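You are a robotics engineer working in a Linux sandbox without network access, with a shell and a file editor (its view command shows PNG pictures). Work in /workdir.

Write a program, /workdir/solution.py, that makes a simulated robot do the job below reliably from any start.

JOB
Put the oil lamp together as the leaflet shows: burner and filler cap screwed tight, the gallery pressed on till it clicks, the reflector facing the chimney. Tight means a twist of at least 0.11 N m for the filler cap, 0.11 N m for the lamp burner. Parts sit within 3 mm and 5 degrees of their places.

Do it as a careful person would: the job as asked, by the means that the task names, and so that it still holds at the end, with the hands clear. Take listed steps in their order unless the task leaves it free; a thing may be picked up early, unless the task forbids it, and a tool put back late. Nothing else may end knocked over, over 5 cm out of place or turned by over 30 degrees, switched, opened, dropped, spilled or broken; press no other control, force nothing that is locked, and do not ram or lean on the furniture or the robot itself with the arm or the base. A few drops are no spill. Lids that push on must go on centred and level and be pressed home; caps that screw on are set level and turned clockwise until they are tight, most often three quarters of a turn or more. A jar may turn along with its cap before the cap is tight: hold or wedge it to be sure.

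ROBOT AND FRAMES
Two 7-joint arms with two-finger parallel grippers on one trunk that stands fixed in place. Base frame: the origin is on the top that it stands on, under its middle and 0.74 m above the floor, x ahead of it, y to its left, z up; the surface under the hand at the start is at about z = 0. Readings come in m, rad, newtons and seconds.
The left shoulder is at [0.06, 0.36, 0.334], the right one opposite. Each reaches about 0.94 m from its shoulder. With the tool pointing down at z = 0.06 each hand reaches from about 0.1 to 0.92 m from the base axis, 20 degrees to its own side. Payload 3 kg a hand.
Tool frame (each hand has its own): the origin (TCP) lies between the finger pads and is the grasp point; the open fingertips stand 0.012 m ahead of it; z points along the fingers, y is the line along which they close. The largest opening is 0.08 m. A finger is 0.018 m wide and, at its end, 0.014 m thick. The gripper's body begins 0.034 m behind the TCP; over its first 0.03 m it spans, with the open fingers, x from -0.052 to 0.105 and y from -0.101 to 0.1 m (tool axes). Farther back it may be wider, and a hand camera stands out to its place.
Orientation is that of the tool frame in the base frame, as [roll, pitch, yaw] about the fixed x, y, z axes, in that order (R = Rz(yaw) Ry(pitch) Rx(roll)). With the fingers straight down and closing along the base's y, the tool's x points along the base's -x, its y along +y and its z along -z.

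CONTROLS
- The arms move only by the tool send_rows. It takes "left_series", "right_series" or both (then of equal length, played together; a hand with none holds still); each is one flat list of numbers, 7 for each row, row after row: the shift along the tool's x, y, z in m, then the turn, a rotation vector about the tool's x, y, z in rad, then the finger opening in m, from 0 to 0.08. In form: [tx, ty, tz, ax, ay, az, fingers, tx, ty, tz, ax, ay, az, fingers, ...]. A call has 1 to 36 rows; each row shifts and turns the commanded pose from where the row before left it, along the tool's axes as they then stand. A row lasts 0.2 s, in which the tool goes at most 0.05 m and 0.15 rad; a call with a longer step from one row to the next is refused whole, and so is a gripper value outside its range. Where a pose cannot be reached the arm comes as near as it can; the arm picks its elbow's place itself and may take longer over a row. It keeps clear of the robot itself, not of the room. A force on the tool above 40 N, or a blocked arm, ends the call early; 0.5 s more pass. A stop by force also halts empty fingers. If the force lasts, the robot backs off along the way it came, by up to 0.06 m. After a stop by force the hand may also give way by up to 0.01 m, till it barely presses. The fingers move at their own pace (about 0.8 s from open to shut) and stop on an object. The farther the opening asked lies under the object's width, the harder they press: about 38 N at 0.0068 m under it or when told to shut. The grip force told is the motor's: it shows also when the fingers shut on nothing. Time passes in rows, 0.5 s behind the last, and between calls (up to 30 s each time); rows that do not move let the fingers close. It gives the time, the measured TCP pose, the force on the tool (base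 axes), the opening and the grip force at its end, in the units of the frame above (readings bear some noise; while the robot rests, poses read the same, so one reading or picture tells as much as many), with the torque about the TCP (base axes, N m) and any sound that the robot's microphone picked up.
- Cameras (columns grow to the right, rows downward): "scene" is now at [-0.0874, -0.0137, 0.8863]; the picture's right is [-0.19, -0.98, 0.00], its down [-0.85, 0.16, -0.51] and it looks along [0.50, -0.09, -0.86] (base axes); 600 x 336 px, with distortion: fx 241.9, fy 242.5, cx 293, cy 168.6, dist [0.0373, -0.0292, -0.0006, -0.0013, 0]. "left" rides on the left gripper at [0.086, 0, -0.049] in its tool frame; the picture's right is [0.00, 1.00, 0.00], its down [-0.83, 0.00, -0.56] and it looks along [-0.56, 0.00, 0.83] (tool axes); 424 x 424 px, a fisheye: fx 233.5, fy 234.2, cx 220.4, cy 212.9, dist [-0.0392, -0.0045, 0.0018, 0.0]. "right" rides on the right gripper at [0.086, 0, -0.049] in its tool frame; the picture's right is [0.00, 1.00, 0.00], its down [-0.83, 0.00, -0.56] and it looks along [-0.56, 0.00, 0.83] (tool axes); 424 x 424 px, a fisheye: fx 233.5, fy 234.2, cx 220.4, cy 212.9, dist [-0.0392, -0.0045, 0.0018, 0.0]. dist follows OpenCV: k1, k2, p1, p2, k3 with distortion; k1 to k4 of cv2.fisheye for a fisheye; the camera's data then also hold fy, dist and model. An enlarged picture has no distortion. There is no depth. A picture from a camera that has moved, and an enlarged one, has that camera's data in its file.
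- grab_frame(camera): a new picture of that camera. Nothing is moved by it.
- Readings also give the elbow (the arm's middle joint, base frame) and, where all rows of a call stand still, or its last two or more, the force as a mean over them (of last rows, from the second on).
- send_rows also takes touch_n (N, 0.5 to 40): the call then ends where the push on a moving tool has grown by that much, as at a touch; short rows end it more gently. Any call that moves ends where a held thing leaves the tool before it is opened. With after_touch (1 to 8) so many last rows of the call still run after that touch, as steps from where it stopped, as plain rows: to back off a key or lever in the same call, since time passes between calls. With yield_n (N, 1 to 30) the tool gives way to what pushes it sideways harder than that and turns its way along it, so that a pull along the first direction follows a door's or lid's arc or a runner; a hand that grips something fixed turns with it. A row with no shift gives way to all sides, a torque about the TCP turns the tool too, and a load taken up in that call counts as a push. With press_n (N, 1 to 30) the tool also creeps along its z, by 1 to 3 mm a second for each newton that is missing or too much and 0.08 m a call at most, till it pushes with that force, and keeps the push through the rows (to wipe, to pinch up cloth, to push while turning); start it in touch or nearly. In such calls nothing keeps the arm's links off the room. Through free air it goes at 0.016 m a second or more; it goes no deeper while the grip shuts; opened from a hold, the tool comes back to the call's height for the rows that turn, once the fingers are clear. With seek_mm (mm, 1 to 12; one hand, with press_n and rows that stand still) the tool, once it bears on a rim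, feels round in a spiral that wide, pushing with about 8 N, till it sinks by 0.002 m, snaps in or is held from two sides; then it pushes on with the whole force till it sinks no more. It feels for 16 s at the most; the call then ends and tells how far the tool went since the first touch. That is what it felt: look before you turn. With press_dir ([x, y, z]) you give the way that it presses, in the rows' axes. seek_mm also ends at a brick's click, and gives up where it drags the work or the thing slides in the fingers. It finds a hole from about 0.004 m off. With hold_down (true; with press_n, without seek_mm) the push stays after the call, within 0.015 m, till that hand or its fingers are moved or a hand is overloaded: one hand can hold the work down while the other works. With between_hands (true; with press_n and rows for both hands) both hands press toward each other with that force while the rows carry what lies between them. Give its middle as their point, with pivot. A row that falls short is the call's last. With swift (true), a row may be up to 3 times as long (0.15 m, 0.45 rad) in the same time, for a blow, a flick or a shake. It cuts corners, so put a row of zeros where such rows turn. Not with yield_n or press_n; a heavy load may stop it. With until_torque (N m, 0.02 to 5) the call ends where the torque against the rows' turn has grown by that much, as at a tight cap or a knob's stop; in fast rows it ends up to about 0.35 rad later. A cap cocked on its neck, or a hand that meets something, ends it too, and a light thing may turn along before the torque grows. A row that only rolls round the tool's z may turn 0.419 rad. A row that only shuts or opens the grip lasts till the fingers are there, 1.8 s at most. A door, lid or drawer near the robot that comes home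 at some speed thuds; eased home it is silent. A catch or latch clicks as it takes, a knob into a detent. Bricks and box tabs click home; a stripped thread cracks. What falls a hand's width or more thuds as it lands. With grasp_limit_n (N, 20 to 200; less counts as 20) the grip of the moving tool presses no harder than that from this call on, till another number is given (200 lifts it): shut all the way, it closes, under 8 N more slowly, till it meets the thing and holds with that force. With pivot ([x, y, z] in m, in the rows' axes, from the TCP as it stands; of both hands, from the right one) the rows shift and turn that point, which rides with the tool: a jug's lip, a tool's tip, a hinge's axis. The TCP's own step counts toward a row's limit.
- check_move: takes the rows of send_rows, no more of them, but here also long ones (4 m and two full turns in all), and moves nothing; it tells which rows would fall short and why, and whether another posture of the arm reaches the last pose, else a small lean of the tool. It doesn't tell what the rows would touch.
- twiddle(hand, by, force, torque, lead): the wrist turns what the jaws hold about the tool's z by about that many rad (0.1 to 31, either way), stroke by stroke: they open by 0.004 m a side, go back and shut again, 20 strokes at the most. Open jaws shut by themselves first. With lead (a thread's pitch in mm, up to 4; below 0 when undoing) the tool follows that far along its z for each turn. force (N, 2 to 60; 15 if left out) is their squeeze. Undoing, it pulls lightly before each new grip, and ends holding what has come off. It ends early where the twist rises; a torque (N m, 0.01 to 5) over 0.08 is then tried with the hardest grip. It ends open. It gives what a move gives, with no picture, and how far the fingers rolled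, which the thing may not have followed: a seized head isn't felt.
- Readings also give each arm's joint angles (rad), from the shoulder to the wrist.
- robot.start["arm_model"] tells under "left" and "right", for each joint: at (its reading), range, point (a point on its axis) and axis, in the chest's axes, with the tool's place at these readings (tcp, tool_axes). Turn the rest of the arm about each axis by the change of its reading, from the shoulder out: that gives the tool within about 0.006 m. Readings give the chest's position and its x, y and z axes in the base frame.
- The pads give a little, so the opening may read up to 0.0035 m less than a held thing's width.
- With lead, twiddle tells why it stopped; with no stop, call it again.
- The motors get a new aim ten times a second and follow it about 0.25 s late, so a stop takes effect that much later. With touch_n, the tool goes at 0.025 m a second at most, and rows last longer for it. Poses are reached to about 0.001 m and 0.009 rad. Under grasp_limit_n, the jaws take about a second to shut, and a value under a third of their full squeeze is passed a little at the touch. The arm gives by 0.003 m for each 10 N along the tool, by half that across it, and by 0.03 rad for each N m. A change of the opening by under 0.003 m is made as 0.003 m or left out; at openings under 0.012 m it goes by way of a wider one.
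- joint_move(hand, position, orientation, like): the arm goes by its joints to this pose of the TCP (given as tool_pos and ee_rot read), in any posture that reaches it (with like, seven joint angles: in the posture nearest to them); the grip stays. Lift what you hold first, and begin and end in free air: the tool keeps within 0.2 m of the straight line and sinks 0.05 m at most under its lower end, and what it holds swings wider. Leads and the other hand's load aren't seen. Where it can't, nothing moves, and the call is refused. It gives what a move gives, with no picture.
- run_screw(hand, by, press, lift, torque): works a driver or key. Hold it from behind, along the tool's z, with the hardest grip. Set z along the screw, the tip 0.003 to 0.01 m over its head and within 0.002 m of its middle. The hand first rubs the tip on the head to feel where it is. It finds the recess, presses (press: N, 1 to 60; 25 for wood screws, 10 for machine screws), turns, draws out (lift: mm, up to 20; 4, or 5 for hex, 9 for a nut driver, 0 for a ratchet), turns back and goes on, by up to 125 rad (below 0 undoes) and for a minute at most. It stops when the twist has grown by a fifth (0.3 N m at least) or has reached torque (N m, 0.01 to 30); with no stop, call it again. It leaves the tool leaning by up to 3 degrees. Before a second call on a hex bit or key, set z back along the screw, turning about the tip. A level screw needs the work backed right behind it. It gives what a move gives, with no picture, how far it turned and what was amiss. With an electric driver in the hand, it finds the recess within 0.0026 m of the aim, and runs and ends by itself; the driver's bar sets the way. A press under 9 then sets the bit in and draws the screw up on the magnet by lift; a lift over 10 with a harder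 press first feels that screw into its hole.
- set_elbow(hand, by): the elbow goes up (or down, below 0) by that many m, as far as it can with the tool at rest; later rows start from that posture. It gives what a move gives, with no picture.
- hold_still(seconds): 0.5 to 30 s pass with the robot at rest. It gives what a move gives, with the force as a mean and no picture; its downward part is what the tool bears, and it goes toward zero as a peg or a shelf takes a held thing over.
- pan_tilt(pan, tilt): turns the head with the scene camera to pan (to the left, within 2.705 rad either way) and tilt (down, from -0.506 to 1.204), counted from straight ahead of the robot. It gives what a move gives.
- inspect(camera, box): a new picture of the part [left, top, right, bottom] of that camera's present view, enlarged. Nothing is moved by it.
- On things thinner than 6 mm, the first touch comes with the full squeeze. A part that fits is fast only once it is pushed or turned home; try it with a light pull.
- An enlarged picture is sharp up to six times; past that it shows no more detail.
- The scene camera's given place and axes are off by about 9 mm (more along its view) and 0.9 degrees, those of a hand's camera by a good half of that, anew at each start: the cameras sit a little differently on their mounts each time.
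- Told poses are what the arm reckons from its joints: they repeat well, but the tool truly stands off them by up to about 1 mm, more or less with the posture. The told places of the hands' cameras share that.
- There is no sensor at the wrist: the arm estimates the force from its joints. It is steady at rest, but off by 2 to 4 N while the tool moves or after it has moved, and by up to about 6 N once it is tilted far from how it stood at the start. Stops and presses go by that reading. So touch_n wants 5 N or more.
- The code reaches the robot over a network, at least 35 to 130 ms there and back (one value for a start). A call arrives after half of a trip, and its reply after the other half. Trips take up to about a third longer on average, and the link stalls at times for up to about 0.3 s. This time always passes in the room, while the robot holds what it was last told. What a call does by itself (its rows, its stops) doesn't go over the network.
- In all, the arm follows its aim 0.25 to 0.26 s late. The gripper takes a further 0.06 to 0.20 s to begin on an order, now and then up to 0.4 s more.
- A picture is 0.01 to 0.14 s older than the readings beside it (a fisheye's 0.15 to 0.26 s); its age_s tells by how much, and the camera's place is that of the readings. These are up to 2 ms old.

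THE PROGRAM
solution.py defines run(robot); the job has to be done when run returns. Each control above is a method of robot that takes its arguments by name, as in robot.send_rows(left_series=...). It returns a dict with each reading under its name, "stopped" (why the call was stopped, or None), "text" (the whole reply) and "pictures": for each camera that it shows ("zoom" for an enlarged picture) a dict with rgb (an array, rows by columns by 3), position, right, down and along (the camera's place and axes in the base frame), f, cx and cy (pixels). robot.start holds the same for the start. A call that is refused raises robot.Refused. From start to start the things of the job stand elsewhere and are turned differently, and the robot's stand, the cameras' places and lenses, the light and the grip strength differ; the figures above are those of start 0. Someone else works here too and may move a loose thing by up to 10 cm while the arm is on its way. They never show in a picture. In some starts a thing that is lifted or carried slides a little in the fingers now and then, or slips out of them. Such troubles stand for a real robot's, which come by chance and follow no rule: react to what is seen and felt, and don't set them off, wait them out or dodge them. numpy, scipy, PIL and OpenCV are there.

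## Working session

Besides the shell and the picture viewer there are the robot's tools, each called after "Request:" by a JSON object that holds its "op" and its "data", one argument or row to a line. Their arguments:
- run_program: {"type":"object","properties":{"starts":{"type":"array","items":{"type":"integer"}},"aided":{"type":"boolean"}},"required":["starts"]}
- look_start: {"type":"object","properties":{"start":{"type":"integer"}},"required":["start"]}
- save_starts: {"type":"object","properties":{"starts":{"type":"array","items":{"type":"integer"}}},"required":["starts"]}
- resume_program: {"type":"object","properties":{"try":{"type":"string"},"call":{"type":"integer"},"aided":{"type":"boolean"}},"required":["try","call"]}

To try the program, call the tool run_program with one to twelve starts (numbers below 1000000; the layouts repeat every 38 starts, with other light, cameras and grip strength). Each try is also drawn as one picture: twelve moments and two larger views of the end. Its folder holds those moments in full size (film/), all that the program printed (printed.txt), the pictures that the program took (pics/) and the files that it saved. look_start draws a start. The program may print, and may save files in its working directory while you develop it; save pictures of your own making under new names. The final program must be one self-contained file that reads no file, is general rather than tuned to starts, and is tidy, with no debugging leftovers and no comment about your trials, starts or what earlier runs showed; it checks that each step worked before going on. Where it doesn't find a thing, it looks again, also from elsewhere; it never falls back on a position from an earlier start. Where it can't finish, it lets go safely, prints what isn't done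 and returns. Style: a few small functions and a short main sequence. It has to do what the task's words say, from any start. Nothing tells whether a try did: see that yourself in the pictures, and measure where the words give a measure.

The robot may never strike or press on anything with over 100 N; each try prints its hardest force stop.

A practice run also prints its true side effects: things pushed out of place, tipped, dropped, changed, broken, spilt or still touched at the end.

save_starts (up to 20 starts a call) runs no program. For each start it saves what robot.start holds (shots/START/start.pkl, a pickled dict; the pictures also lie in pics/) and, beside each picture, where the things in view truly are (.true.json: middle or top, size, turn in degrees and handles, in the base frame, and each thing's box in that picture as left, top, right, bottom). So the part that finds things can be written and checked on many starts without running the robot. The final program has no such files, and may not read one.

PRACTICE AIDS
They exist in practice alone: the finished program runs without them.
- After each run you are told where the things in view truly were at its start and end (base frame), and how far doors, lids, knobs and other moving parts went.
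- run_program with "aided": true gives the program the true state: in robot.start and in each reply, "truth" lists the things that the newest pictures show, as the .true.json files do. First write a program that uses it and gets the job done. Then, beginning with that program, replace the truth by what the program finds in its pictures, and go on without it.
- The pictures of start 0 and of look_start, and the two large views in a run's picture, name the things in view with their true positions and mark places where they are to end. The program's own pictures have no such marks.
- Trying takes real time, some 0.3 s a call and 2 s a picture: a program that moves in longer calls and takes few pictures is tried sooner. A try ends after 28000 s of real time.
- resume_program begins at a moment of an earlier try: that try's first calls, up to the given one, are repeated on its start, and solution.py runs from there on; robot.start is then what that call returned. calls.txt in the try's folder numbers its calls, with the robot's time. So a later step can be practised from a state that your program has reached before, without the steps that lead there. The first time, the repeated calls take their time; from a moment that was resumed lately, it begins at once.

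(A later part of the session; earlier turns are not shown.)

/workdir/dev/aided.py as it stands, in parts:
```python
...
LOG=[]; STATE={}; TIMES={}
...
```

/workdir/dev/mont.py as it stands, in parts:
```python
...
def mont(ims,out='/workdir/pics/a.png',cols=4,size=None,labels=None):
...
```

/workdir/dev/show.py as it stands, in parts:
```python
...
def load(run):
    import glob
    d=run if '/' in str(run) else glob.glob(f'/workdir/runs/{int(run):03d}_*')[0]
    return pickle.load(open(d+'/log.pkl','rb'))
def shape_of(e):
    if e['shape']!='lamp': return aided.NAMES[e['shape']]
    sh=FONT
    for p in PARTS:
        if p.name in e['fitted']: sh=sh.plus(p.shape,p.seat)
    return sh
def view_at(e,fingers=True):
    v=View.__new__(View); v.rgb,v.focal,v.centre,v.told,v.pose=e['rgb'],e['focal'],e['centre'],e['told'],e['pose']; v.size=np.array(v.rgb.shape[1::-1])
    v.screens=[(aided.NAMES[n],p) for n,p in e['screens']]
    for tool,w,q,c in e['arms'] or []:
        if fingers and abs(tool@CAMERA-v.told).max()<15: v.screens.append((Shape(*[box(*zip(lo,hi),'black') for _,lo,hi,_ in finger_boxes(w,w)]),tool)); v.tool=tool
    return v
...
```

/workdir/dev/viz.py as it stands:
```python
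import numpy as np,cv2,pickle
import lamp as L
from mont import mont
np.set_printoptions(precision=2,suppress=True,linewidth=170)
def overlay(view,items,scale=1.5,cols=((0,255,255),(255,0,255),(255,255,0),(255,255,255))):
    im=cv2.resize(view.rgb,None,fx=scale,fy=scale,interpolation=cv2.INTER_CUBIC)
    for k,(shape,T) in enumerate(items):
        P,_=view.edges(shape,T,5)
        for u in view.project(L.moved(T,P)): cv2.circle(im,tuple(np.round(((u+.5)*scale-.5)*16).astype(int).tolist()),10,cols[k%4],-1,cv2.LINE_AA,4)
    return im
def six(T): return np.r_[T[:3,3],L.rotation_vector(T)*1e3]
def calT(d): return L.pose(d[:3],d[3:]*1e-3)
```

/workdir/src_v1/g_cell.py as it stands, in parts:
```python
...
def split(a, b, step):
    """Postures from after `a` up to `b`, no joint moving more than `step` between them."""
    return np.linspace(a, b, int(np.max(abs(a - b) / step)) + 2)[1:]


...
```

```bash
cd /workdir/runs && cut -c1-200 021_start140/out.txt; echo; cut -c1-200 021_start151/out.txt; echo;  cut -c1-200 021_start136/out.txt | tail -42
```

```text
  locate ['lamp leaflet', 'oil lamp font', 'slotted block', 'lamp reflector', 'lamp parts rack', 'round wick', 'glass chimney', 'lamp burner', 'chimney gallery', 'filler cap', 'filler sieve', 'flame s
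  found glass chimney [ 190.19 -191.96   -0.  ] 1.0 1.43
cal [-3.94  1.79 -2.43  5.85 -2.35  7.  ] [ 201.06  167.14   -0.01    0.      0.   2721.83] [0.85, 0.83, 0.87, 0.82]
cal [ 0.75  0.24  4.67  6.88 -6.44  0.36] [ 201.66  166.97    0.01    0.      0.   2727.15] [0.84, 0.83, 0.86, 0.8]
  @ 50
filler sieve left cost 3.09 tilt 0.95 [ 0.51  0.06 -0.58  2.93  0.43  1.11  0.05] 82.2
  REFUSED left [ 0.51  0.06 -0.58  2.93  0.43  1.11  0.05] [200.1  317.23  88.3 ]
  REFUSED left [ 0.51  0.06 -0.58  2.93  0.43  1.11  0.05] [200.1  317.23  88.3 ]
  REFUSED left [ 0.51  0.06 -0.58  2.93  0.43  1.11  0.05] [200.1  317.23  88.3 ]
filler sieve: the arm does not get there
filler sieve left cost 6.04 tilt 0.95 [ 0.01  0.01 -0.22  2.99  0.53  1.07  0.08] 101.6
  REFUSED left [ 0.01  0.01 -0.22  2.99  0.53  1.07  0.08] [199.71 317.73  88.3 ]
  REFUSED left [ 0.18  0.01 -0.33  2.96  0.47  1.11  0.08] [201.38 315.7   92.93]
  REFUSED left [ 0.01  0.01 -0.22  2.99  0.53  1.07  0.08] [199.71 317.73  88.3 ]
  REFUSED left [ 0.18  0.01 -0.33  2.96  0.47  1.1   0.08] [201.78 315.76  92.96]
  REFUSED left [ 0.01  0.01 -0.22  2.99  0.53  1.07  0.08] [199.71 317.73  88.3 ]
  REFUSED left [ 0.18  0.01 -0.33  2.96  0.47  1.1   0.08] [201.47 315.86  92.93]
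  REFUSED left [ 0.01  0.01 -0.22  2.99  0.53  1.07  0.08] [199.71 317.73  88.3 ]
  REFUSED left [ 0.18  0.01 -0.33  2.96  0.47  1.1   0.08] [201.47 315.86  92.93]
  REFUSED left [ 0.01  0.01 -0.22  2.99  0.53  1.07  0.08] [199.71 317.73  88.3 ]
filler sieve: the arm does not get there
filler sieve left cost 5.89 tilt 0.3 [-1.12  0.47  1.34  2.86  2.56 -0.46 -1.82] 109.1
  REFUSED left [-1.12  0.47  1.34  2.86  2.56 -0.46 -1.82] [198.76 316.45  88.12]
  REFUSED left [-1.12  0.47  1.34  2.86  2.56 -0.46 -1.82] [198.76 316.45  88.12]
  REFUSED left [-1.12  0.47  1.34  2.86  2.56 -0.46 -1.82] [198.76 316.45  88.12]
  loose [199.52 314.29  -0.1    0.     0.     0.  ] [ 1.53 -1.71] 0.73 T[198.0, 316.0, 11.0, 0.0]
  grip 0.0
filler sieve: the fingers missed it
filler sieve left cost 5.76 tilt 0.3 [-1.11  0.47  1.34  2.86  2.56 -0.46 -1.81] 133.9
  REFUSED left [-1.11  0.47  1.34  2.86  2.56 -0.46 -1.81] [200.28 314.74  88.02]
  loose [199.55 314.5   -0.19   0.     0.     0.  ] [0.04 0.2 ] 0.73 T[198.0, 316.0, 11.0, 0.0]
  grip 0.0
filler sieve: the fingers missed it
filler sieve left cost 5.73 tilt 0.3 [-1.11  0.47  1.34  2.86  2.56 -0.46 -1.81] 147.5
  REFUSED left [-1.11  0.47  1.34  2.86  2.56 -0.46 -1.81] [200.32 314.94  87.94]
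filler sieve: the arm does not get there
filler sieve left cost 7.3 tilt 0.95 [-0.37  0.02  0.17  2.98  0.53  1.07  0.09] 153.6
  REFUSED left [-0.37  0.02  0.17  2.98  0.53  1.07  0.09] [201.28 316.22  88.11]
  REFUSED left [-0.37  0.02  0.17  2.98  0.53  1.07  0.09] [201.28 316.22  88.11]
  REFUSED left [-0.37  0.02  0.17  2.98  0.53  1.07  0.09] [201.28 316.22  88.11]
  loose [199.52 314.71  -0.27   0.     0.     0.  ] [-0.03  0.21] 0.94 T[198.0, 316.0, 11.0, 0.0]
  grip 0.7
filler sieve: the fingers missed it
Not done: filler sieve, filler cap, wick, burner, flame spreader, gallery, chimney, reflector

  locate ['lamp leaflet', 'oil lamp font', 'slotted block', 'lamp reflector', 'lamp parts rack', 'round wick', 'glass chimney', 'lamp burner', 'chimney gallery', 'filler cap', 'filler sieve', 'flame s
  found glass chimney [ 266.49 -280.1     0.01] 1.0 1.45
  found filler sieve [251.11 298.26  -0.  ] 1.0 1.16
cal [ 1.88  1.38 -9.29  3.18 -1.14 -2.24] [ 276.08   37.     -0.02    0.      0.   1001.22] [0.89, 0.84, 0.85, 0.76]
cal [-0.75 -4.52 -4.62 -1.87  1.31  2.28] [ 276.86   37.37   -0.      0.      0.   1004.67] [0.86, 0.83, 0.84, 0.84]
  locate ['filler sieve'] None 79.7
  found filler sieve [251.31 298.45  -0.  ] 1.0 1.16
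  found filler sieve [1070.06  -24.31   10.73] 0.0 0.91
  found filler sieve [1124.25 -445.4    10.75] 0.0 0.88
  locate ['filler sieve'] [130.   0.   0.] 91.8
  locate ['filler sieve'] [330.   0.   0.] 107.9
  locate ['filler sieve'] [530.   0.   0.] 110.8
  locate ['filler sieve'] [130. 240.   0.] 114.0
  found filler sieve [265.04 295.56   0.  ] 1.0 1.11
  locate ['filler sieve'] [330. 240.   0.] 119.0
  found filler sieve [278.8  295.27  -0.  ] 1.0 1.29
  @ 85
filler sieve: there is no clear way to grip it
filler sieve: there is no clear way to grip it
filler sieve: there is no clear way to grip it
filler sieve: there is no clear way to grip it
filler sieve: there is no clear way to grip it
filler sieve: there is no clear way to grip it
Not done: filler sieve, filler cap, wick, burner, flame spreader, gallery, chimney, reflector

  loose [97.39  9.36  0.    0.    0.    0.  ] [  0.64 -27.6 ] 0.18 T[84.0, -25.0, 13.0, 0.0]
  other [0. 0. 1.] 0.25 0.33
filler cap: it is not where it was seen
  locate ['filler cap'] [96.75 36.97  0.  ] 118.2
  found filler cap [ 82.82 -24.71  -0.  ] 1.0 1.45
filler cap left cost 1.42 tilt 0.8 [0.81 0.33 0.43 2.46 0.63 0.98 0.48] 134.3
  loose [ 82.56 -24.38  -0.03   0.     0.     0.  ] [-0.26  0.34] 0.39 T[84.0, -25.0, 13.0, 0.0]
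  other [0. 0. 1.] 0.4 0.43
filler cap: it is not where it was seen
  locate ['filler cap'] [ 82.82 -24.71  -0.  ] 151.1
    route 188 [0, np.int32(111), np.int32(1)] 5.1 [21.  5.]
  found filler cap [ 83.39 -24.06  -0.01] 1.0 1.82
filler cap left cost 2.48 tilt 0.6 [1.19 0.28 0.19 2.42 0.33 0.98 0.34] 167.9
    route 119 [0, np.int32(42), np.int32(1)] 6.1 [ 4. 10.]
  loose [ 59.14 -17.28  -0.     0.     0.     0.  ] [-24.24   6.77] 0.27 T[84.0, -25.0, 13.0, 0.0]
  other [0. 0. 1.] 0.27 0.28
filler cap: it is not where it was seen
  locate ['filler cap'] [ 83.39 -24.06  -0.  ] 178.0
    route 91 [0, np.int32(81), np.int32(1)] 5.5 [10.  6.]
  found filler cap [ 83.14 -24.31  -0.01] 1.0 1.81
filler cap left cost 1.41 tilt 0.8 [0.81 0.32 0.43 2.46 0.63 0.98 0.47] 193.1
    route 100 [0, np.int32(45), np.int32(7), np.int32(1)] 5.2 [ 6. 22.]
  loose [ 82.64 -24.39  -0.03   0.     0.     0.  ] [-0.5  -0.08] 0.38 T[84.0, -25.0, 13.0, 0.0]
  other [-1.   0.1  0. ] 0.39 0.47
filler cap: it is not where it was seen
  locate ['filler cap'] [ 83.14 -24.31  -0.  ] 204.6
    route 176 [0, np.int32(83), np.int32(1)] 5.0 [22.  5.]
  found filler cap [ 83.4  -23.71  -0.01] 1.0 1.8
filler cap left cost 2.48 tilt 0.6 [1.18 0.28 0.19 2.42 0.33 0.98 0.34] 220.8
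    route 115 [0, np.int32(42), np.int32(1)] 5.8 [ 5. 10.]
  loose [ 82.69 -23.99   0.01   0.     0.     0.  ] [-0.7  -0.28] 0.31 T[84.0, -25.0, 13.0, 0.0]
  other [0. 0. 1.] 0.31 0.34
filler cap: it is not where it was seen
  locate ['filler cap'] [ 83.4  -23.71  -0.  ] 230.5
    route 84 [0, np.int32(81), np.int32(1)] 5.4 [10.  6.]
  found filler cap [ 83.26 -24.23  -0.01] 1.0 1.81
filler cap left cost 1.41 tilt 0.8 [0.81 0.32 0.43 2.46 0.63 0.98 0.47] 245.2
    route 100 [0, np.int32(45), np.int32(7), np.int32(1)] 5.2 [ 6. 22.]
  loose [ 90.45 -27.68  -0.     0.     0.     0.  ] [ 7.19 -3.45] 0.26 T[84.0, -25.0, 13.0, 0.0]
  other [-0.99  0.12  0.  ] 0.37 0.45
filler cap: it is not where it was seen
Not done: filler cap, wick, burner, flame spreader, gallery, chimney, reflector
```

```bash
cd /workdir/runs && for s in 114 125 133 138 117; do echo == $s; sed -n '/^chimney /,$p' 021_start$s/out.txt | cut -c1-170 | grep -v -E '^  @|REFUSED' | head -48; done
```

```text
== 114
chimney right cost 0.77 tilt 0.3 [-0.28 -0.43 -0.06  2.84  0.04  1.02  0.17] 606.4
  loose [ 331.34 -446.03   -0.26    0.      0.      0.  ] [ 0.44 -0.83] 0.46 T[333.0, -447.0, 75.0, 0.0]
  other [0. 0. 1.] 0.46 0.31
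  grip 41.2
  held 0 ([0.3, 0.1, 0.0, 0.3], 0.4) ([-0.0, -0.0, 1.4, -0.9], 0.44) ([-2.8, 0.1, 1.2, 30.6], 0.44)
  mouth [-1.32 -1.41 -0.06  0.    0.   -2.89] 0.49
  held 0 ([-0.1, 0.2, 0.0, 0.4], 0.43) ([-1.1, 0.1, 1.6, 2.2], 0.44) ([-2.1, 0.2, 1.8, 11.3], 0.47)
  over [ 0.19  0.65 36.37]
  in 388 [ 0.19  0.65 -1.  ] [1.1 0.7 0.6] False
  mouth [ 0.06  0.37 -0.14  0.    0.   -0.9 ] 0.39
chimney: the lamp is not where it was seen
  locate ['oil lamp font'] [ 210.83 -152.58    0.  ] 665.1
  found oil lamp font [ 212.35 -151.7    -0.18] 1.0 1.74
  held 0 ([-0.0, 0.2, -0.2, 2.2], 0.44) ([-0.3, 0.0, 1.1, -0.5], 0.43) ([-2.9, 0.3, 1.6, 26.5], 0.5)
  mouth [-1.72 -0.8   0.    0.    0.   -1.15] 0.51
  held 0 ([0.0, 0.4, -0.2, 0.8], 0.49) ([-3.1, 0.2, 1.1, 1.9], 0.48) ([-2.7, 0.1, 1.9, 16.5], 0.51)
  over [ 0.81 -0.07 37.52]
  in 411 [ 0.81 -0.07 -1.  ] [0.5 1.  3.7] False
  mouth [0.53 0.37 0.04 0.   0.   1.52] 0.4
chimney: the lamp is not where it was seen
  locate ['oil lamp font'] [ 210.59 -152.4    -0.  ] 709.4
  found oil lamp font [ 212.38 -151.7    -0.17] 1.0 1.73
  held 0 ([0.6, 0.3, 0.0, 5.2], 0.47) ([-2.4, 0.3, 0.8, 2.5], 0.51) ([-1.2, 0.4, 0.3, 20.4], 0.58)
  mouth [-1.29 -0.83 -0.01  0.    0.   -2.16] 0.51
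  held 0 ([-2.3, 0.1, 0.5, 2.9], 0.55) ([-2.9, 0.0, 0.7, -0.9], 0.53) ([-1.7, 0.1, 0.3, 14.6], 0.58)
  over [ 0.38 -0.02 36.71]
  in 436 [ 0.38 -0.02 -1.  ] [0.7 0.1 3. ] False
  mouth [-0.17  0.41 -0.04  0.    0.    1.88] 0.39
chimney: the lamp is not where it was seen
  locate ['oil lamp font'] [ 211.04 -152.45   -0.  ] 756.1
  found oil lamp font [ 212.48 -151.68   -0.14] 1.0 1.73
  held 0 ([0.2, 0.0, -0.3, 1.4], 0.58) ([0.2, 0.0, -0.3, 1.5], 0.58) ([0.3, 0.0, -0.3, 1.9], 0.58)
  mouth [-1.54 -0.72  0.03  0.    0.    3.37] 0.51
  held 0 ([0.1, 0.0, -0.0, 0.7], 0.56) ([0.1, 0.0, -0.0, 0.7], 0.56) ([0.1, 0.0, -0.0, 0.7], 0.56)
  over [ 0.31  0.91 37.2 ]
  in 459 [ 0.31  0.91 -1.  ] [1.  0.7 3. ] False
  mouth [ 0.1   0.08 -0.03  0.    0.   -0.2 ] 0.4
chimney: the lamp is not where it was seen
  locate ['oil lamp font'] [ 210.9 -152.3   -0. ] 801.7
  found oil lamp font [ 212.29 -151.91   -0.16] 1.0 1.72
  held 0 ([-0.1, 0.0, 0.0, 1.5], 0.58) ([-0.1, 0.0, 0.0, 1.5], 0.58) ([-0.1, 0.0, 0.0, 1.9], 0.58)
  mouth [-1.34 -0.5   0.13  0.    0.   -1.96] 0.53
  held 0 ([0.1, 0.0, -0.0, 0.3], 0.57) ([0.1, 0.0, -0.0, 0.3], 0.57) ([0.0, 0.0, -0.0, 0.3], 0.57)
  over [-0.01  0.99 36.95]
  in 482 [-0.01  0.99 -1.  ] [ 0.3 -0.3  3.6] False
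  mouth [-0.07  0.42  0.06  0.    0.    3.54] 0.4
chimney: the lamp is not where it was seen
  locate ['oil lamp font'] [ 210.93 -152.33   -0.  ] 848.0
== 125
chimney left cost 0.17 tilt 0.6 [ 0.84  0.75  0.4   1.41  0.36  1.15 -1.9 ] 631.8
  loose [ 265.67 -320.74   -0.03    0.      0.      0.  ] [-3.45 -1.09] 0.46 T[264.0, -320.0, 75.0, 0.0]
  other [0. 0. 1.] 0.46 0.19
  grip 40.5
  held 0 ([0.7, -0.0, 0.3, 0.9], 0.53) ([0.9, 0.0, 0.3, 0.6], 0.51) ([0.5, 0.0, 0.5, 4.6], 0.52)
  mouth [ 0.59 -0.49  0.12  0.    0.    2.43] 0.77
  held 0 ([-0.4, -0.1, 0.1, -1.4], 0.52) ([0.3, 0.0, -0.0, -0.2], 0.52) ([-2.1, -0.0, 0.8, 13.9], 0.53)
  over [ 0.12 -0.07 36.75]
  in 417 [ 0.12 -0.07 -1.  ] [ 2.6 -1.4  2.1] False
  mouth [ 0.17 -0.42  0.41  0.    0.    5.72] 0.6
  held 0 ([0.0, 0.1, 0.1, -0.7], 0.52) ([-0.0, 0.1, 0.1, -0.3], 0.52) ([0.0, 0.1, 0.1, -1.3], 0.52)
  down [-0.39  0.33 -0.68]
  mouth [ 0.02  0.88 -0.1   0.    0.   -4.45] 0.71
  fitted [-0.02  0.04 -0.45  6.38 -2.66 -0.  ] 0.71 T[172.0, -116.0, 169.0, 94.0]
reflector right cost 0.1 tilt 0.75 [ 0.97  0.31 -0.16  1.95 -0.48  1.45 -0.6 ] 674.6
  block 0.87 0.34 T[476.0, -89.0, 18.0, 0.0]
  loose [  476.42   -90.48     3.91    10.99   -12.18 -1541.06] [ 2.96 -0.75] 0.56 T[473.0, -89.0, 97.0, 4.0]
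  grip 4.1
  held 0 ([-0.5, 0.4, -0.0, -0.6], 0.65) ([-1.1, 0.3, -1.1, -0.3], 0.67) ([-0.3, 0.4, -0.1, -25.1], 0.68)
  mouth [-0.  0. -0.  0.  0. -0.] 0.0
reflector: the lamp is not where it was seen
  locate ['oil lamp font'] [ 173.89 -116.69    0.  ] 701.6
  found oil lamp font [ 174.04 -116.58   -0.12] 1.0 1.47
  held 0 ([-0.8, 0.1, -0.1, -0.7], 0.63) ([-1.5, 0.1, 0.5, -0.4], 0.65) ([-0.8, 0.1, -0.1, -25.0], 0.66)
  mouth [ 0. -0.  0.  0.  0. -0.] 0.0
reflector: the lamp is not where it was seen
  locate ['oil lamp font'] [ 174.04 -116.58   -0.  ] 737.0
  found oil lamp font [ 174.04 -116.6    -0.11] 1.0 1.47
  held 0 ([-0.4, 0.0, 0.0, -0.5], 0.61) ([-1.8, 0.1, 0.1, -0.5], 0.65) ([-0.3, 0.0, -0.2, -53.2], 0.67)
  mouth [-0.  0. -0.  0.  0. -0.] 0.0
reflector: the lamp is not where it was seen
  locate ['oil lamp font'] [ 174.04 -116.6    -0.  ] 774.8
  found oil lamp font [ 173.96 -116.56   -0.12] 1.0 1.47
  held 1 ([-0.2, 0.0, 0.0, -0.3], 0.57) ([-2.1, -0.0, -1.1, -0.6], 0.65) ([-0.1, 0.0, -0.8, -64.6], 0.67)
  mouth [-0.  0. -0.  0.  0.  0.] 0.0
reflector: the lamp is not where it was seen
  locate ['oil lamp font'] [ 173.96 -116.56   -0.  ] 812.9
  found oil lamp font [ 174.12 -116.74   -0.13] 1.0 1.47
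  held 0 ([-0.7, 0.0, -0.1, -0.6], 0.62) ([-1.0, 0.0, -0.1, -0.3], 0.63) ([-0.4, 0.0, -0.2, -25.4], 0.65)
  mouth [ 0. -0.  0.  0.  0. -0.] 0.0
reflector: the lamp is not where it was seen
  locate ['oil lamp font'] [ 174.12 -116.74   -0.  ] 849.3
  found oil lamp font [ 174.03 -116.61   -0.15] 1.0 1.47
  held 0 ([-0.4, 0.0, 0.0, -0.4], 0.61) ([-1.2, -0.0, -0.8, -0.3], 0.64) ([-0.6, -0.0, -0.8, -29.1], 0.65)
  mouth [-0.99 -0.7   0.    0.    0.   -0.76] 0.98
  held 0 ([-1.3, 0.1, -0.1, -1.0], 0.6) ([-1.7, 0.1, -0.1, -0.2], 0.61) ([-0.8, 0.1, -0.1, -36.3], 0.62)
  over [-0.72  0.9  39.94]
  in 538 [-0.72  0.9   2.  ] [ 0.4 -1.6  0.7] False
== 133
chimney left cost 0.07 tilt 0.0 [ 1.04  0.4   0.09  1.89 -0.05  0.86  0.11] 654.7
  loose [ 330.34 -211.44   -0.01    0.      0.      0.  ] [-0.54 -1.59] 0.55 T[331.0, -210.0, 75.0, 0.0]
  other [0. 0. 1.] 0.55 0.25
  grip 42.2
  held 1 ([0.1, 0.1, -0.3, 2.3], 0.5) ([-0.6, 0.4, -1.1, 5.3], 0.62) ([-0.3, 0.4, -1.2, 10.4], 0.62)
  mouth [-0.93  0.07  0.02  0.    0.    3.45] 0.54
  held 0 ([0.3, 0.0, -0.1, 3.7], 0.62) ([0.3, 0.0, -0.1, 3.6], 0.62) ([0.2, 0.0, -0.1, 4.1], 0.62)
  over [-0.12 -0.29 36.6 ]
  in 412 [-0.12 -0.29 -1.  ] [-0.7 -0.9  1.6] False
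  mouth [ 0.24  0.03  0.05  0.    0.   -1.41] 0.35
chimney: the lamp is not where it was seen
  locate ['oil lamp font'] [267.06  90.78   0.  ] 704.5
  found oil lamp font [267.52  90.04  -0.07] 1.0 1.47
  held 0 ([0.0, 0.0, -0.1, 8.2], 0.58) ([0.1, 0.0, -0.1, 8.2], 0.58) ([-0.0, 0.0, -0.0, 10.9], 0.59)
  mouth [-0.25 -0.28  0.13  0.    0.    5.46] 0.56
  held 0 ([-0.1, -0.0, 0.0, 1.6], 0.57) ([-0.1, -0.0, 0.0, 1.6], 0.57) ([-0.1, -0.0, 0.0, 1.8], 0.57)
  over [ 0.7  -0.58 37.  ]
  in 435 [ 0.7  -0.58 -1.  ] [-0.5 -1.5  2.4] False
  mouth [ 0.33 -0.15  0.02  0.    0.    1.89] 0.38
chimney: the lamp is not where it was seen
  locate ['oil lamp font'] [267.29  90.33   0.  ] 748.8
  found oil lamp font [267.78  89.67  -0.08] 1.0 1.61
  held 0 ([-0.0, -0.0, -0.0, 3.5], 0.5) ([-0.0, -0.0, -0.0, 3.5], 0.5) ([-0.1, -0.0, -0.0, 5.0], 0.5)
  mouth [-0.19 -0.86  0.08  0.    0.   -2.51] 0.55
  held 0 ([-0.1, 0.0, 0.0, -0.0], 0.51) ([-0.1, 0.0, 0.0, 0.0], 0.51) ([-0.1, 0.0, 0.0, 0.1], 0.51)
  over [ 0.81  1.52 37.43]
  in 458 [0.41 0.61 9.16] [-0.2 -0.6  0.8] True
  seek 459 [2.58 0.17 0.47] [-1.9  0.  -0.3] it sank and bears ag
  mouth [ 0.52 -0.94 -0.04  0.    0.    0.09] 0.39
chimney: the lamp is not where it was seen
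  locate ['oil lamp font'] [267.    90.07   0.  ] 798.7
  found oil lamp font [267.75  89.86  -0.02] 1.0 1.47
  held 0 ([-0.1, 0.0, -0.1, -6.5], 0.49) ([-0.1, 0.0, -0.1, -6.5], 0.5) ([-0.1, 0.0, -0.1, -9.8], 0.5)
  mouth [-0.43 -0.78 -0.06  0.    0.    6.33] 0.65
  held 0 ([-0.0, 0.0, -0.0, -3.3], 0.51) ([-0.0, 0.0, -0.0, -3.3], 0.51) ([0.0, 0.0, -0.0, -3.8], 0.51)
  over [-0.16 -0.09 37.3 ]
  in 482 [-0.16 -0.09 -1.  ] [-1.3  0.7  1.3] False
  mouth [ 0.52 -0.25 -0.02  0.    0.   -0.41] 0.46
  held 0 ([0.2, -0.0, -0.1, 0.1], 0.53) ([0.2, -0.0, -0.1, 0.0], 0.53) ([0.2, -0.0, -0.1, 0.0], 0.53)
  down [0.43 0.3  0.46]
  mouth [-0.59  0.02 -0.12  0.    0.   -4.67] 0.63
  fitted [0.07 0.19 0.25 3.66 3.81 0.  ] 0.55 T[268.0, 91.0, 169.0, 94.0]
reflector right cost 0.36 tilt 1.05 [ 0.59  0.59  0.26  1.61 -0.21  2.01 -3.15] 847.2
  block 0.85 0.63 T[393.0, -77.0, 18.0, 0.0]
  loose [  392.8    -78.54     3.91    13.01   -19.39 -2205.56] [1.26 1.12] 0.8 T[391.0, -75.0, 97.0, 4.0]
  grip 4.1
  held 0 ([0.0, -0.0, 0.0, 0.2], 0.82) ([0.1, -0.0, 0.3, 0.3], 0.81) ([0.1, -0.0, 3.9, -22.9], 0.81)
  mouth [  1.91   1.5    0.47   0.     0.   -13.1 ] 0.68
== 138
chimney left cost 0.55 tilt 0.3 [ 0.96  0.71  0.3   1.41  0.12  1.08 -1.75] 855.9
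  loose [ 288.58 -317.63   -0.13    0.      0.      0.  ] [-1.97  3.77] 0.46 T[288.0, -317.0, 75.0, 0.0]
  other [0. 0. 1.] 0.46 0.19
  grip 41.8
  held 0 ([0.7, 0.2, 0.5, -1.1], 0.55) ([0.6, 0.2, 0.6, -0.9], 0.55) ([0.6, 0.2, 0.6, -1.7], 0.55)
  mouth [-0.11  0.36  0.02  0.    0.   -1.5 ] 0.71
  held 0 ([-0.1, 0.1, 0.1, -0.9], 0.56) ([-0.1, 0.1, 0.1, -0.6], 0.56) ([-0.1, 0.1, 0.1, -1.2], 0.56)
  over [-0.01 -0.32 37.08]
  in 527 [-0.18  0.71  0.45] [-0.5 -1.5  2.6] True
  mouth [-0.1   0.02 -0.13  0.    0.   -0.03] 0.49
  held 0 ([0.1, 0.0, -0.0, 0.9], 0.59) ([0.1, 0.0, -0.0, 0.8], 0.59) ([0.0, 0.0, 0.0, 1.8], 0.59)
  down [-0.14  1.21  0.5 ]
  mouth [ 0.11 -0.02  0.03  0.    0.    3.41] 0.62
  fitted [0.36 0.07 0.53 0.31 6.03 0.  ] 0.58 T[320.0, 19.0, 169.0, 94.0]
reflector right cost 0.18 tilt 0.75 [ 0.45 -0.03  0.35  2.39 -0.38  1.44 -0.4 ] 908.9
  block 0.87 0.28 T[358.0, -186.0, 18.0, 0.0]
  loose [  358.96  -187.53     4.03    13.57   -15.87 -1758.5 ] [0.13 0.89] 0.57 T[355.0, -185.0, 97.0, 4.0]
  grip 4.2
  held 0 ([-0.2, 0.1, 0.1, -0.4], 0.72) ([-1.5, 0.1, 1.9, -0.4], 0.76) ([-0.3, 0.1, 2.4, -75.9], 0.78)
  mouth [-3.57 -2.9   0.    0.    0.   -3.43] 0.3
reflector: the lamp is not where it was seen
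  locate ['oil lamp font'] [320.85  17.2   -0.  ] 937.8
  found oil lamp font [321.21  17.39  -0.13] 1.0 1.45
  held 0 ([-0.9, 0.0, -0.0, -0.6], 0.73) ([-1.7, 0.0, 1.0, -0.4], 0.75) ([-0.4, 0.1, 1.5, -93.3], 0.78)
  mouth [ 1.28 -0.12  0.    0.    0.    1.23] 0.61
  held 1 ([-0.6, 0.1, 0.3, -0.7], 0.68) ([-2.5, 0.1, 2.5, -0.7], 0.74) ([-1.1, 0.1, 2.7, -68.1], 0.77)
  over [ 0.46  0.12 40.19]
  in 573 [0.46 0.12 2.  ] [-1.   1.8  3.4] False
  mouth [-0.38  0.42  0.    0.    0.   -5.71] 0.91
  held 0 ([-0.2, 0.0, 0.1, -0.4], 0.73) ([-0.9, 0.1, 1.0, -0.2], 0.74) ([0.2, 0.0, 0.8, -38.4], 0.77)
  down [1.52 0.56 1.92]
  mouth [-0.06 -0.32 -0.01  0.    0.    5.75] 0.75
  fitted [ 0.   -0.09 -1.31 14.12  2.16  1.33] 0.64 T[271.0, -48.0, 111.0, 18.0]
The lamp is put together.
== 117
chimney left cost 0.59 tilt 0.6 [ 0.53  0.49  0.8   2.06  0.42  0.49 -1.48] 630.4
  loose [ 193.58 -266.16   -0.01    0.      0.      0.  ] [-2.28  2.77] 0.53 T[194.0, -265.0, 75.0, 0.0]
  other [0. 0. 1.] 0.53 0.25
  grip 40.2
  held 0 ([-0.5, 0.0, -0.3, -0.3], 0.49) ([-0.3, 0.0, -0.4, -0.4], 0.48) ([-0.2, 0.0, -0.5, -2.7], 0.48)
  mouth [ 0.63  0.06 -0.09  0.    0.    0.52] 0.75
  held 0 ([0.2, 0.0, -0.2, 1.5], 0.49) ([0.4, 0.0, -0.3, 0.4], 0.49) ([-0.2, 0.0, -0.0, 5.9], 0.5)
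  over [ 0.58  0.32 37.46]
  in 391 [ 0.58  0.32 -1.  ] [1.4 0.3 5.3] False
  mouth [ 0.56 -0.7   0.12  0.    0.   -2.85] 0.6
  held 0 ([0.0, 0.0, 0.0, -0.5], 0.51) ([-0.0, 0.0, 0.0, -0.3], 0.51) ([0.1, 0.0, -0.0, -1.7], 0.51)
  down [ 2.03 -0.15  0.25]
  mouth [-0.35  0.53 -0.11  0.    0.    1.1 ] 0.69
  fitted [ 0.01  0.03  0.69 -5.81 -2.01 -0.  ] 0.51 T[289.0, -3.0, 169.0, 94.0]
reflector right cost 0.6 tilt 1.05 [ 0.28  0.2   0.46  2.24 -0.45  1.74 -3.37] 680.5
  block 0.86 0.61 T[363.0, -234.0, 18.0, 0.0]
  loose [  360.87  -235.18     3.99     4.25    -8.74 -1974.05] [ 1.88 -1.59] 0.69 T[360.0, -233.0, 97.0, 4.0]
  grip 3.9
  held 0 ([0.1, -0.1, 0.0, 0.3], 0.78) ([-0.1, -0.1, 3.2, -0.1], 0.79) ([0.0, -0.1, 3.0, 8.7], 0.8)
  mouth [ 0.3  -0.2   0.3   0.    0.   -6.33] 0.67
  held 0 ([1.0, -0.1, 0.0, 3.0], 0.76) ([1.7, -0.1, 2.1, 1.4], 0.78) ([0.4, -0.1, 9.3, 95.5], 0.8)
  over [-0.81 -0.03 40.26]
  in 421 [-0.81 -0.03  2.  ] [ 2.  -0.6  2.8] False
  mouth [0.09 0.24 0.14 0.   0.   2.38] 0.63
  held 0 ([-0.1, -0.0, 0.1, -0.6], 0.75) ([0.4, 0.1, 3.5, -0.0], 0.81) ([-0.1, 0.1, 3.3, -15.3], 0.79)
  down [-0.13 -0.27  1.9 ]
  mouth [-0.29 -0.8   0.04  0.    0.    5.85] 0.61
  fitted [  0.01   0.01  -3.03  19.88   3.49 -27.84] 0.8 T[351.0, -56.0, 111.0, 18.0]
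The lamp is put together.
```

```bash
cd /workdir/dev && for s in 114 125 138 133; do echo $s; python3 show.py /workdir/runs/021_start$s | tr ' ' '\n' | tail -45 | tr '\n' ' '; echo; done
```

```text
114
98:held/spreader@319 99:close/lamp@322 100:held/spreader@323 101:close/lamp@329 102:held/spreader@330 103:close/lamp@334 104:fitted/spreader@334 105:loose/gallery@339 106:held/gallery@348 107:close/lamp@351 108:held/gallery@352 109:close/lamp@360 110:held/gallery@361 111:close/lamp@365 112:fitted/gallery@365 113:loose/chimney@372 114:held/chimney@380 115:close/lamp@383 116:held/chimney@384 117:close/lamp@390 118:hand/lamp@397 119:held/chimney@403 120:close/lamp@406 121:held/chimney@407 122:close/lamp@413 123:hand/lamp@422 124:held/chimney@428 125:close/lamp@431 126:held/chimney@432 127:close/lamp@438 128:hand/lamp@445 129:held/chimney@451 130:close/lamp@454 131:held/chimney@455 132:close/lamp@461 133:hand/lamp@468 134:held/chimney@474 135:close/lamp@477 136:held/chimney@478 137:close/lamp@484 138:hand/lamp@491 139:held/chimney@497 140:close/lamp@500 141:held/chimney@501 142:close/lamp@510 
125
100:fitted/burner@337 101:loose/spreader@342 102:held/spreader@351 103:close/lamp@354 104:held/spreader@355 105:close/lamp@361 106:held/spreader@362 107:close/lamp@366 108:fitted/spreader@366 109:loose/gallery@371 110:held/gallery@380 111:close/lamp@383 112:held/gallery@384 113:close/lamp@391 114:held/gallery@392 115:close/lamp@396 116:fitted/gallery@396 117:loose/chimney@401 118:held/chimney@409 119:close/lamp@412 120:held/chimney@413 121:close/lamp@419 122:held/chimney@420 123:close/lamp@424 124:fitted/chimney@424 125:loose/reflector@431 126:held/reflector@438 127:close/lamp@441 128:hand/lamp@448 129:held/reflector@454 130:close/lamp@457 131:hand/lamp@466 132:held/reflector@474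 133:close/lamp@477 134:hand/lamp@484 135:held/reflector@492 136:close/lamp@495 137:hand/lamp@504 138:held/reflector@510 139:close/lamp@513 140:hand/lamp@522 141:held/reflector@530 142:close/lamp@533 143:held/reflector@534 144:close/lamp@540 
138
130:close/lamp@419 131:fitted/burner@419 132:close/lamp@426 133:fitted/burner@426 134:close/lamp@431 135:fitted/burner@431 136:close/lamp@436 137:fitted/burner@436 138:close/lamp@441 139:fitted/burner@441 140:loose/spreader@446 141:held/spreader@455 142:close/lamp@458 143:held/spreader@459 144:close/lamp@465 145:held/spreader@466 146:close/lamp@470 147:fitted/spreader@470 148:loose/gallery@479 149:held/gallery@488 150:close/lamp@491 151:held/gallery@492 152:close/lamp@500 153:held/gallery@501 154:close/lamp@505 155:fitted/gallery@505 156:loose/chimney@510 157:held/chimney@519 158:close/lamp@522 159:held/chimney@523 160:close/lamp@529 161:held/chimney@530 162:close/lamp@534 163:fitted/chimney@534 164:loose/reflector@541 165:held/reflector@549 166:close/lamp@552 167:hand/lamp@559 168:held/reflector@565 169:close/lamp@568 170:held/reflector@569 171:close/lamp@575 172:held/reflector@576 173:close/lamp@580 174:fitted/reflector@580 
133
110:close/lamp@346 111:held/spreader@347 112:close/lamp@353 113:held/spreader@354 114:close/lamp@358 115:fitted/spreader@358 116:loose/gallery@363 117:held/gallery@372 118:close/lamp@375 119:held/gallery@376 120:close/lamp@386 121:held/gallery@387 122:close/lamp@391 123:fitted/gallery@391 124:loose/chimney@396 125:held/chimney@404 126:close/lamp@407 127:held/chimney@408 128:close/lamp@414 129:hand/lamp@421 130:held/chimney@427 131:close/lamp@430 132:held/chimney@431 133:close/lamp@437 134:hand/lamp@444 135:held/chimney@450 136:close/lamp@453 137:held/chimney@454 138:close/lamp@461 139:hand/lamp@468 140:held/chimney@474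 141:close/lamp@477 142:held/chimney@478 143:close/lamp@484 144:held/chimney@485 145:close/lamp@489 146:fitted/chimney@489 147:loose/reflector@496 148:held/reflector@504 149:close/lamp@507 150:held/reflector@508 151:close/lamp@514 152:held/reflector@515 153:close/lamp@519 154:fitted/reflector@519 
```

```bash
cd /workdir/dev && cat > sh.py <<'E'
"""python3 sh.py cols scale run:idx,idx run:idx ... (suffix r = raw)"""
from show import *
import glob
cols,sc=int(sys.argv[1]),float(sys.argv[2]); ims=[];labs=[]
for a in sys.argv[3:]:
    r,idx=a.split(':'); d=sorted(glob.glob(f'/workdir/runs/*{r}'))[-1]; LOG,T=load(d)
    for i in idx.split(','):
        e=LOG[int(i.rstrip('r'))]; raw=i.endswith('r') or e['place'] is None
        sh=None if raw else shape_of(e)
        ims.append(overlay(view_at(e),[] if raw else [(sh,e['place'])],sc)); labs.append(f"{r} {i} {e['tag']}")
mont(ims,cols=cols,labels=labs)
E
python3 sh.py 4 0.7 114:114,115,117 133:128 125:126,127,142,144 138:165,166,169,171 133:148,149,151,154
```

```text
(no output)
```

View /workdir/pics/a.png

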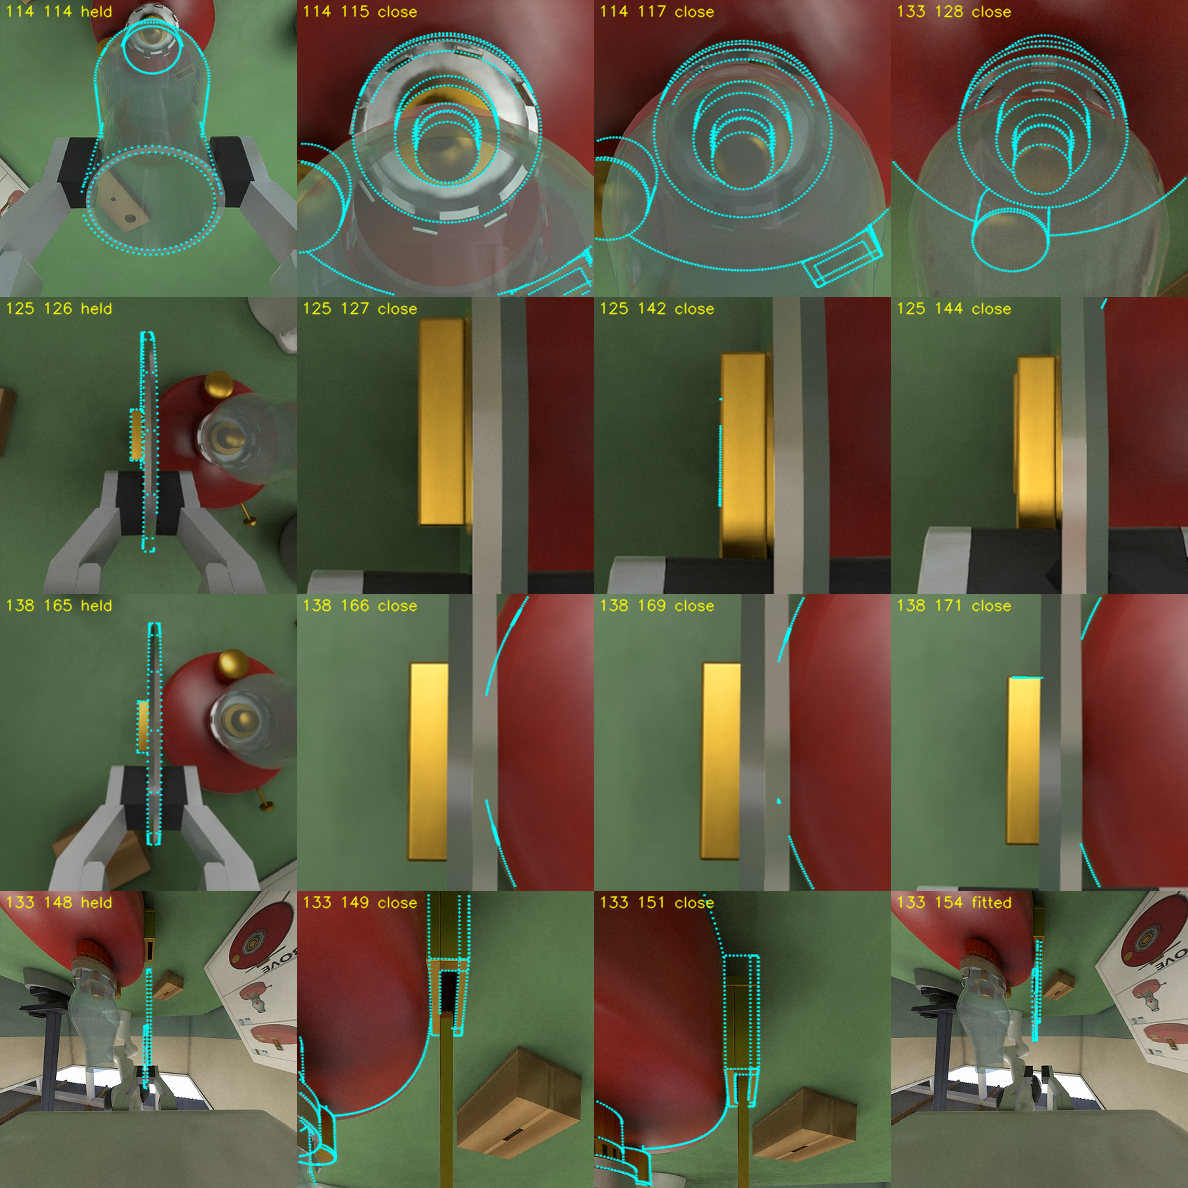

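```bash
cd /workdir/dev && python3 show.py /workdir/runs/021_start151; python3 show.py /workdir/runs/021_start136;  grep -A22 -m1 '^wick ' ../runs/021_start138/out.txt | cut -c1-150; python3 show.py /workdir/runs/021_start138 | tr ' ' '\n' | grep wick | tr '\n' ' '
```

```text
0:A/lamp@18 1:A/lamp@18 2:A/lamp@18 3:A/lamp@18 4:A/lamp@18 5:A/lamp@18 6:A/lamp@18 7:A/lamp@18 8:A/lamp@18 9:A/lamp@18 10:A/lamp@18 11:A/lamp@18 12:A/lamp@18 13:cal/font@23 14:cal/font@27 15:cal/font@30 16:cal/font@33 17:cal/font@40 18:cal/font@43 19:cal/font@46 20:cal/font@49 21:A/lamp@68 22:A/lamp@68 23:A/lamp@68 24:A/lamp@68 25:A/lamp@68 26:A/lamp@68 27:A/lamp@68 28:A/lamp@68 29:A/lamp@68 30:A/lamp@68 31:A/lamp@68 32:A/lamp@68 33:A/lamp@68 34:hand/lamp@73 35:hand/lamp@76 36:hand/lamp@79 37:hand/lamp@82 38:hand/lamp@85
0:A/lamp@18 1:A/lamp@18 2:A/lamp@18 3:A/lamp@18 4:A/lamp@18 5:A/lamp@18 6:A/lamp@18 7:A/lamp@18 8:A/lamp@18 9:A/lamp@18 10:A/lamp@18 11:A/lamp@18 12:A/lamp@18 13:cal/font@23 14:cal/font@26 15:cal/font@29 16:cal/font@32 17:cal/font@39 18:cal/font@42 19:cal/font@45 20:cal/font@48 21:loose/sieve@53 22:held/sieve@62 23:close/font@65 24:held/sieve@66 25:close/font@72 26:held/sieve@73 27:close/font@77 28:fitted/sieve@77 29:loose/cap@82 30:hand/lamp@86 31:loose/cap@93 32:hand/lamp@97 33:loose/cap@101 34:hand/lamp@105 35:loose/cap@110 36:hand/lamp@114 37:loose/cap@118 38:hand/lamp@122 39:loose/cap@127
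wick right cost 0.73 tilt 0.0 [ 0.87  0.98  0.48  1.15 -0.44  1.11 -3.33] 317.8
  loose [  355.77   343.29     4.       0.74     2.5  -1853.06] [ 1.21 -0.64] 0.83 T[356.0, 344.0, 45.0, 4.0]
  grip 18.6
  held 0 ([-0.9, 0.1, 0.0, -2.1], 0.86) ([-1.1, 0.1, 0.1, -0.9], 0.86) ([-1.0, 0.1, 0.1, -2.6], 0.86)
  mouth [-0.07 -1.16 -0.28  0.    0.    1.28] 0.89
  held 0 ([-0.0, -0.0, 0.0, -0.2], 0.86) ([-0.0, -0.0, 0.0, -0.1], 0.86) ([0.0, -0.0, 0.0, -0.3], 0.86)
  @ 224
  over [ 0.35 -1.01 85.82]
  in 228 [ 0.55 -0.82 81.12] [-1.2  0.8  0.9] True
  seek 229 [-0.02 -0.2   0.82] [-2.5 -0.1  0.6] 
  mouth [ 0.2   0.4   0.09  0.    0.   -1.25] 0.85
  held 0 ([0.0, 0.0, -0.1, 2.0], 0.82) ([0.2, 0.0, -0.3, 1.7], 0.82) ([0.2, 0.0, -0.2, 17.3], 0.82)
  down [ 0.22 -0.11  1.01]
  @ 234
  mouth [ 0.01 -0.12 -0.24  0.    0.    3.36] 0.86
  fitted [ -0.09   0.08   2.58 -18.43 -16.79   0.  ] 0.89 T[321.0, 18.0, 71.0, 30.0]
wick: it stands 3 mm too high
wick right cost 0.49 tilt 0.0 [ 0.97  0.02 -0.    2.53  0.    0.59  0.56] 364.3
  loose [ 319.23   16.28   32.32   -5.85   -4.93 2502.72] [0.39 1.74] 0.91 T[321.0, 18.0, 71.0, 30.0]
  grip 18.6
    route 65 [0, np.int32(4), np.int32(1)] 4.2 [ 2. 35.]
  held 1 ([0.4, -0.0, 0.2, 0.0], 0.62) ([-2.6, -0.0, 2.2, -0.6], 0.86) ([-2.5, -0.0, 2.2, -1.4], 0.86)
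  mouth [-0.07 -0.18 -0.25  0.    0.    0.54] 0.88
75:loose/wick@211 76:held/wick@220 78:held/wick@224 80:held/wick@232 82:fitted/wick@236 83:loose/wick@239 84:held/wick@247 86:held/wick@251 88:held/wick@259 90:fitted/wick@263 91:loose/wick@271 92:held/wick@279 94:held/wick@283 96:held/wick@291 98:fitted/wick@295 
```

```bash
cd /workdir/dev && python3 sh.py 4 0.9 151:37,38 136:31,31r,33,35 138:82,82r
```

```text
(no output)
```

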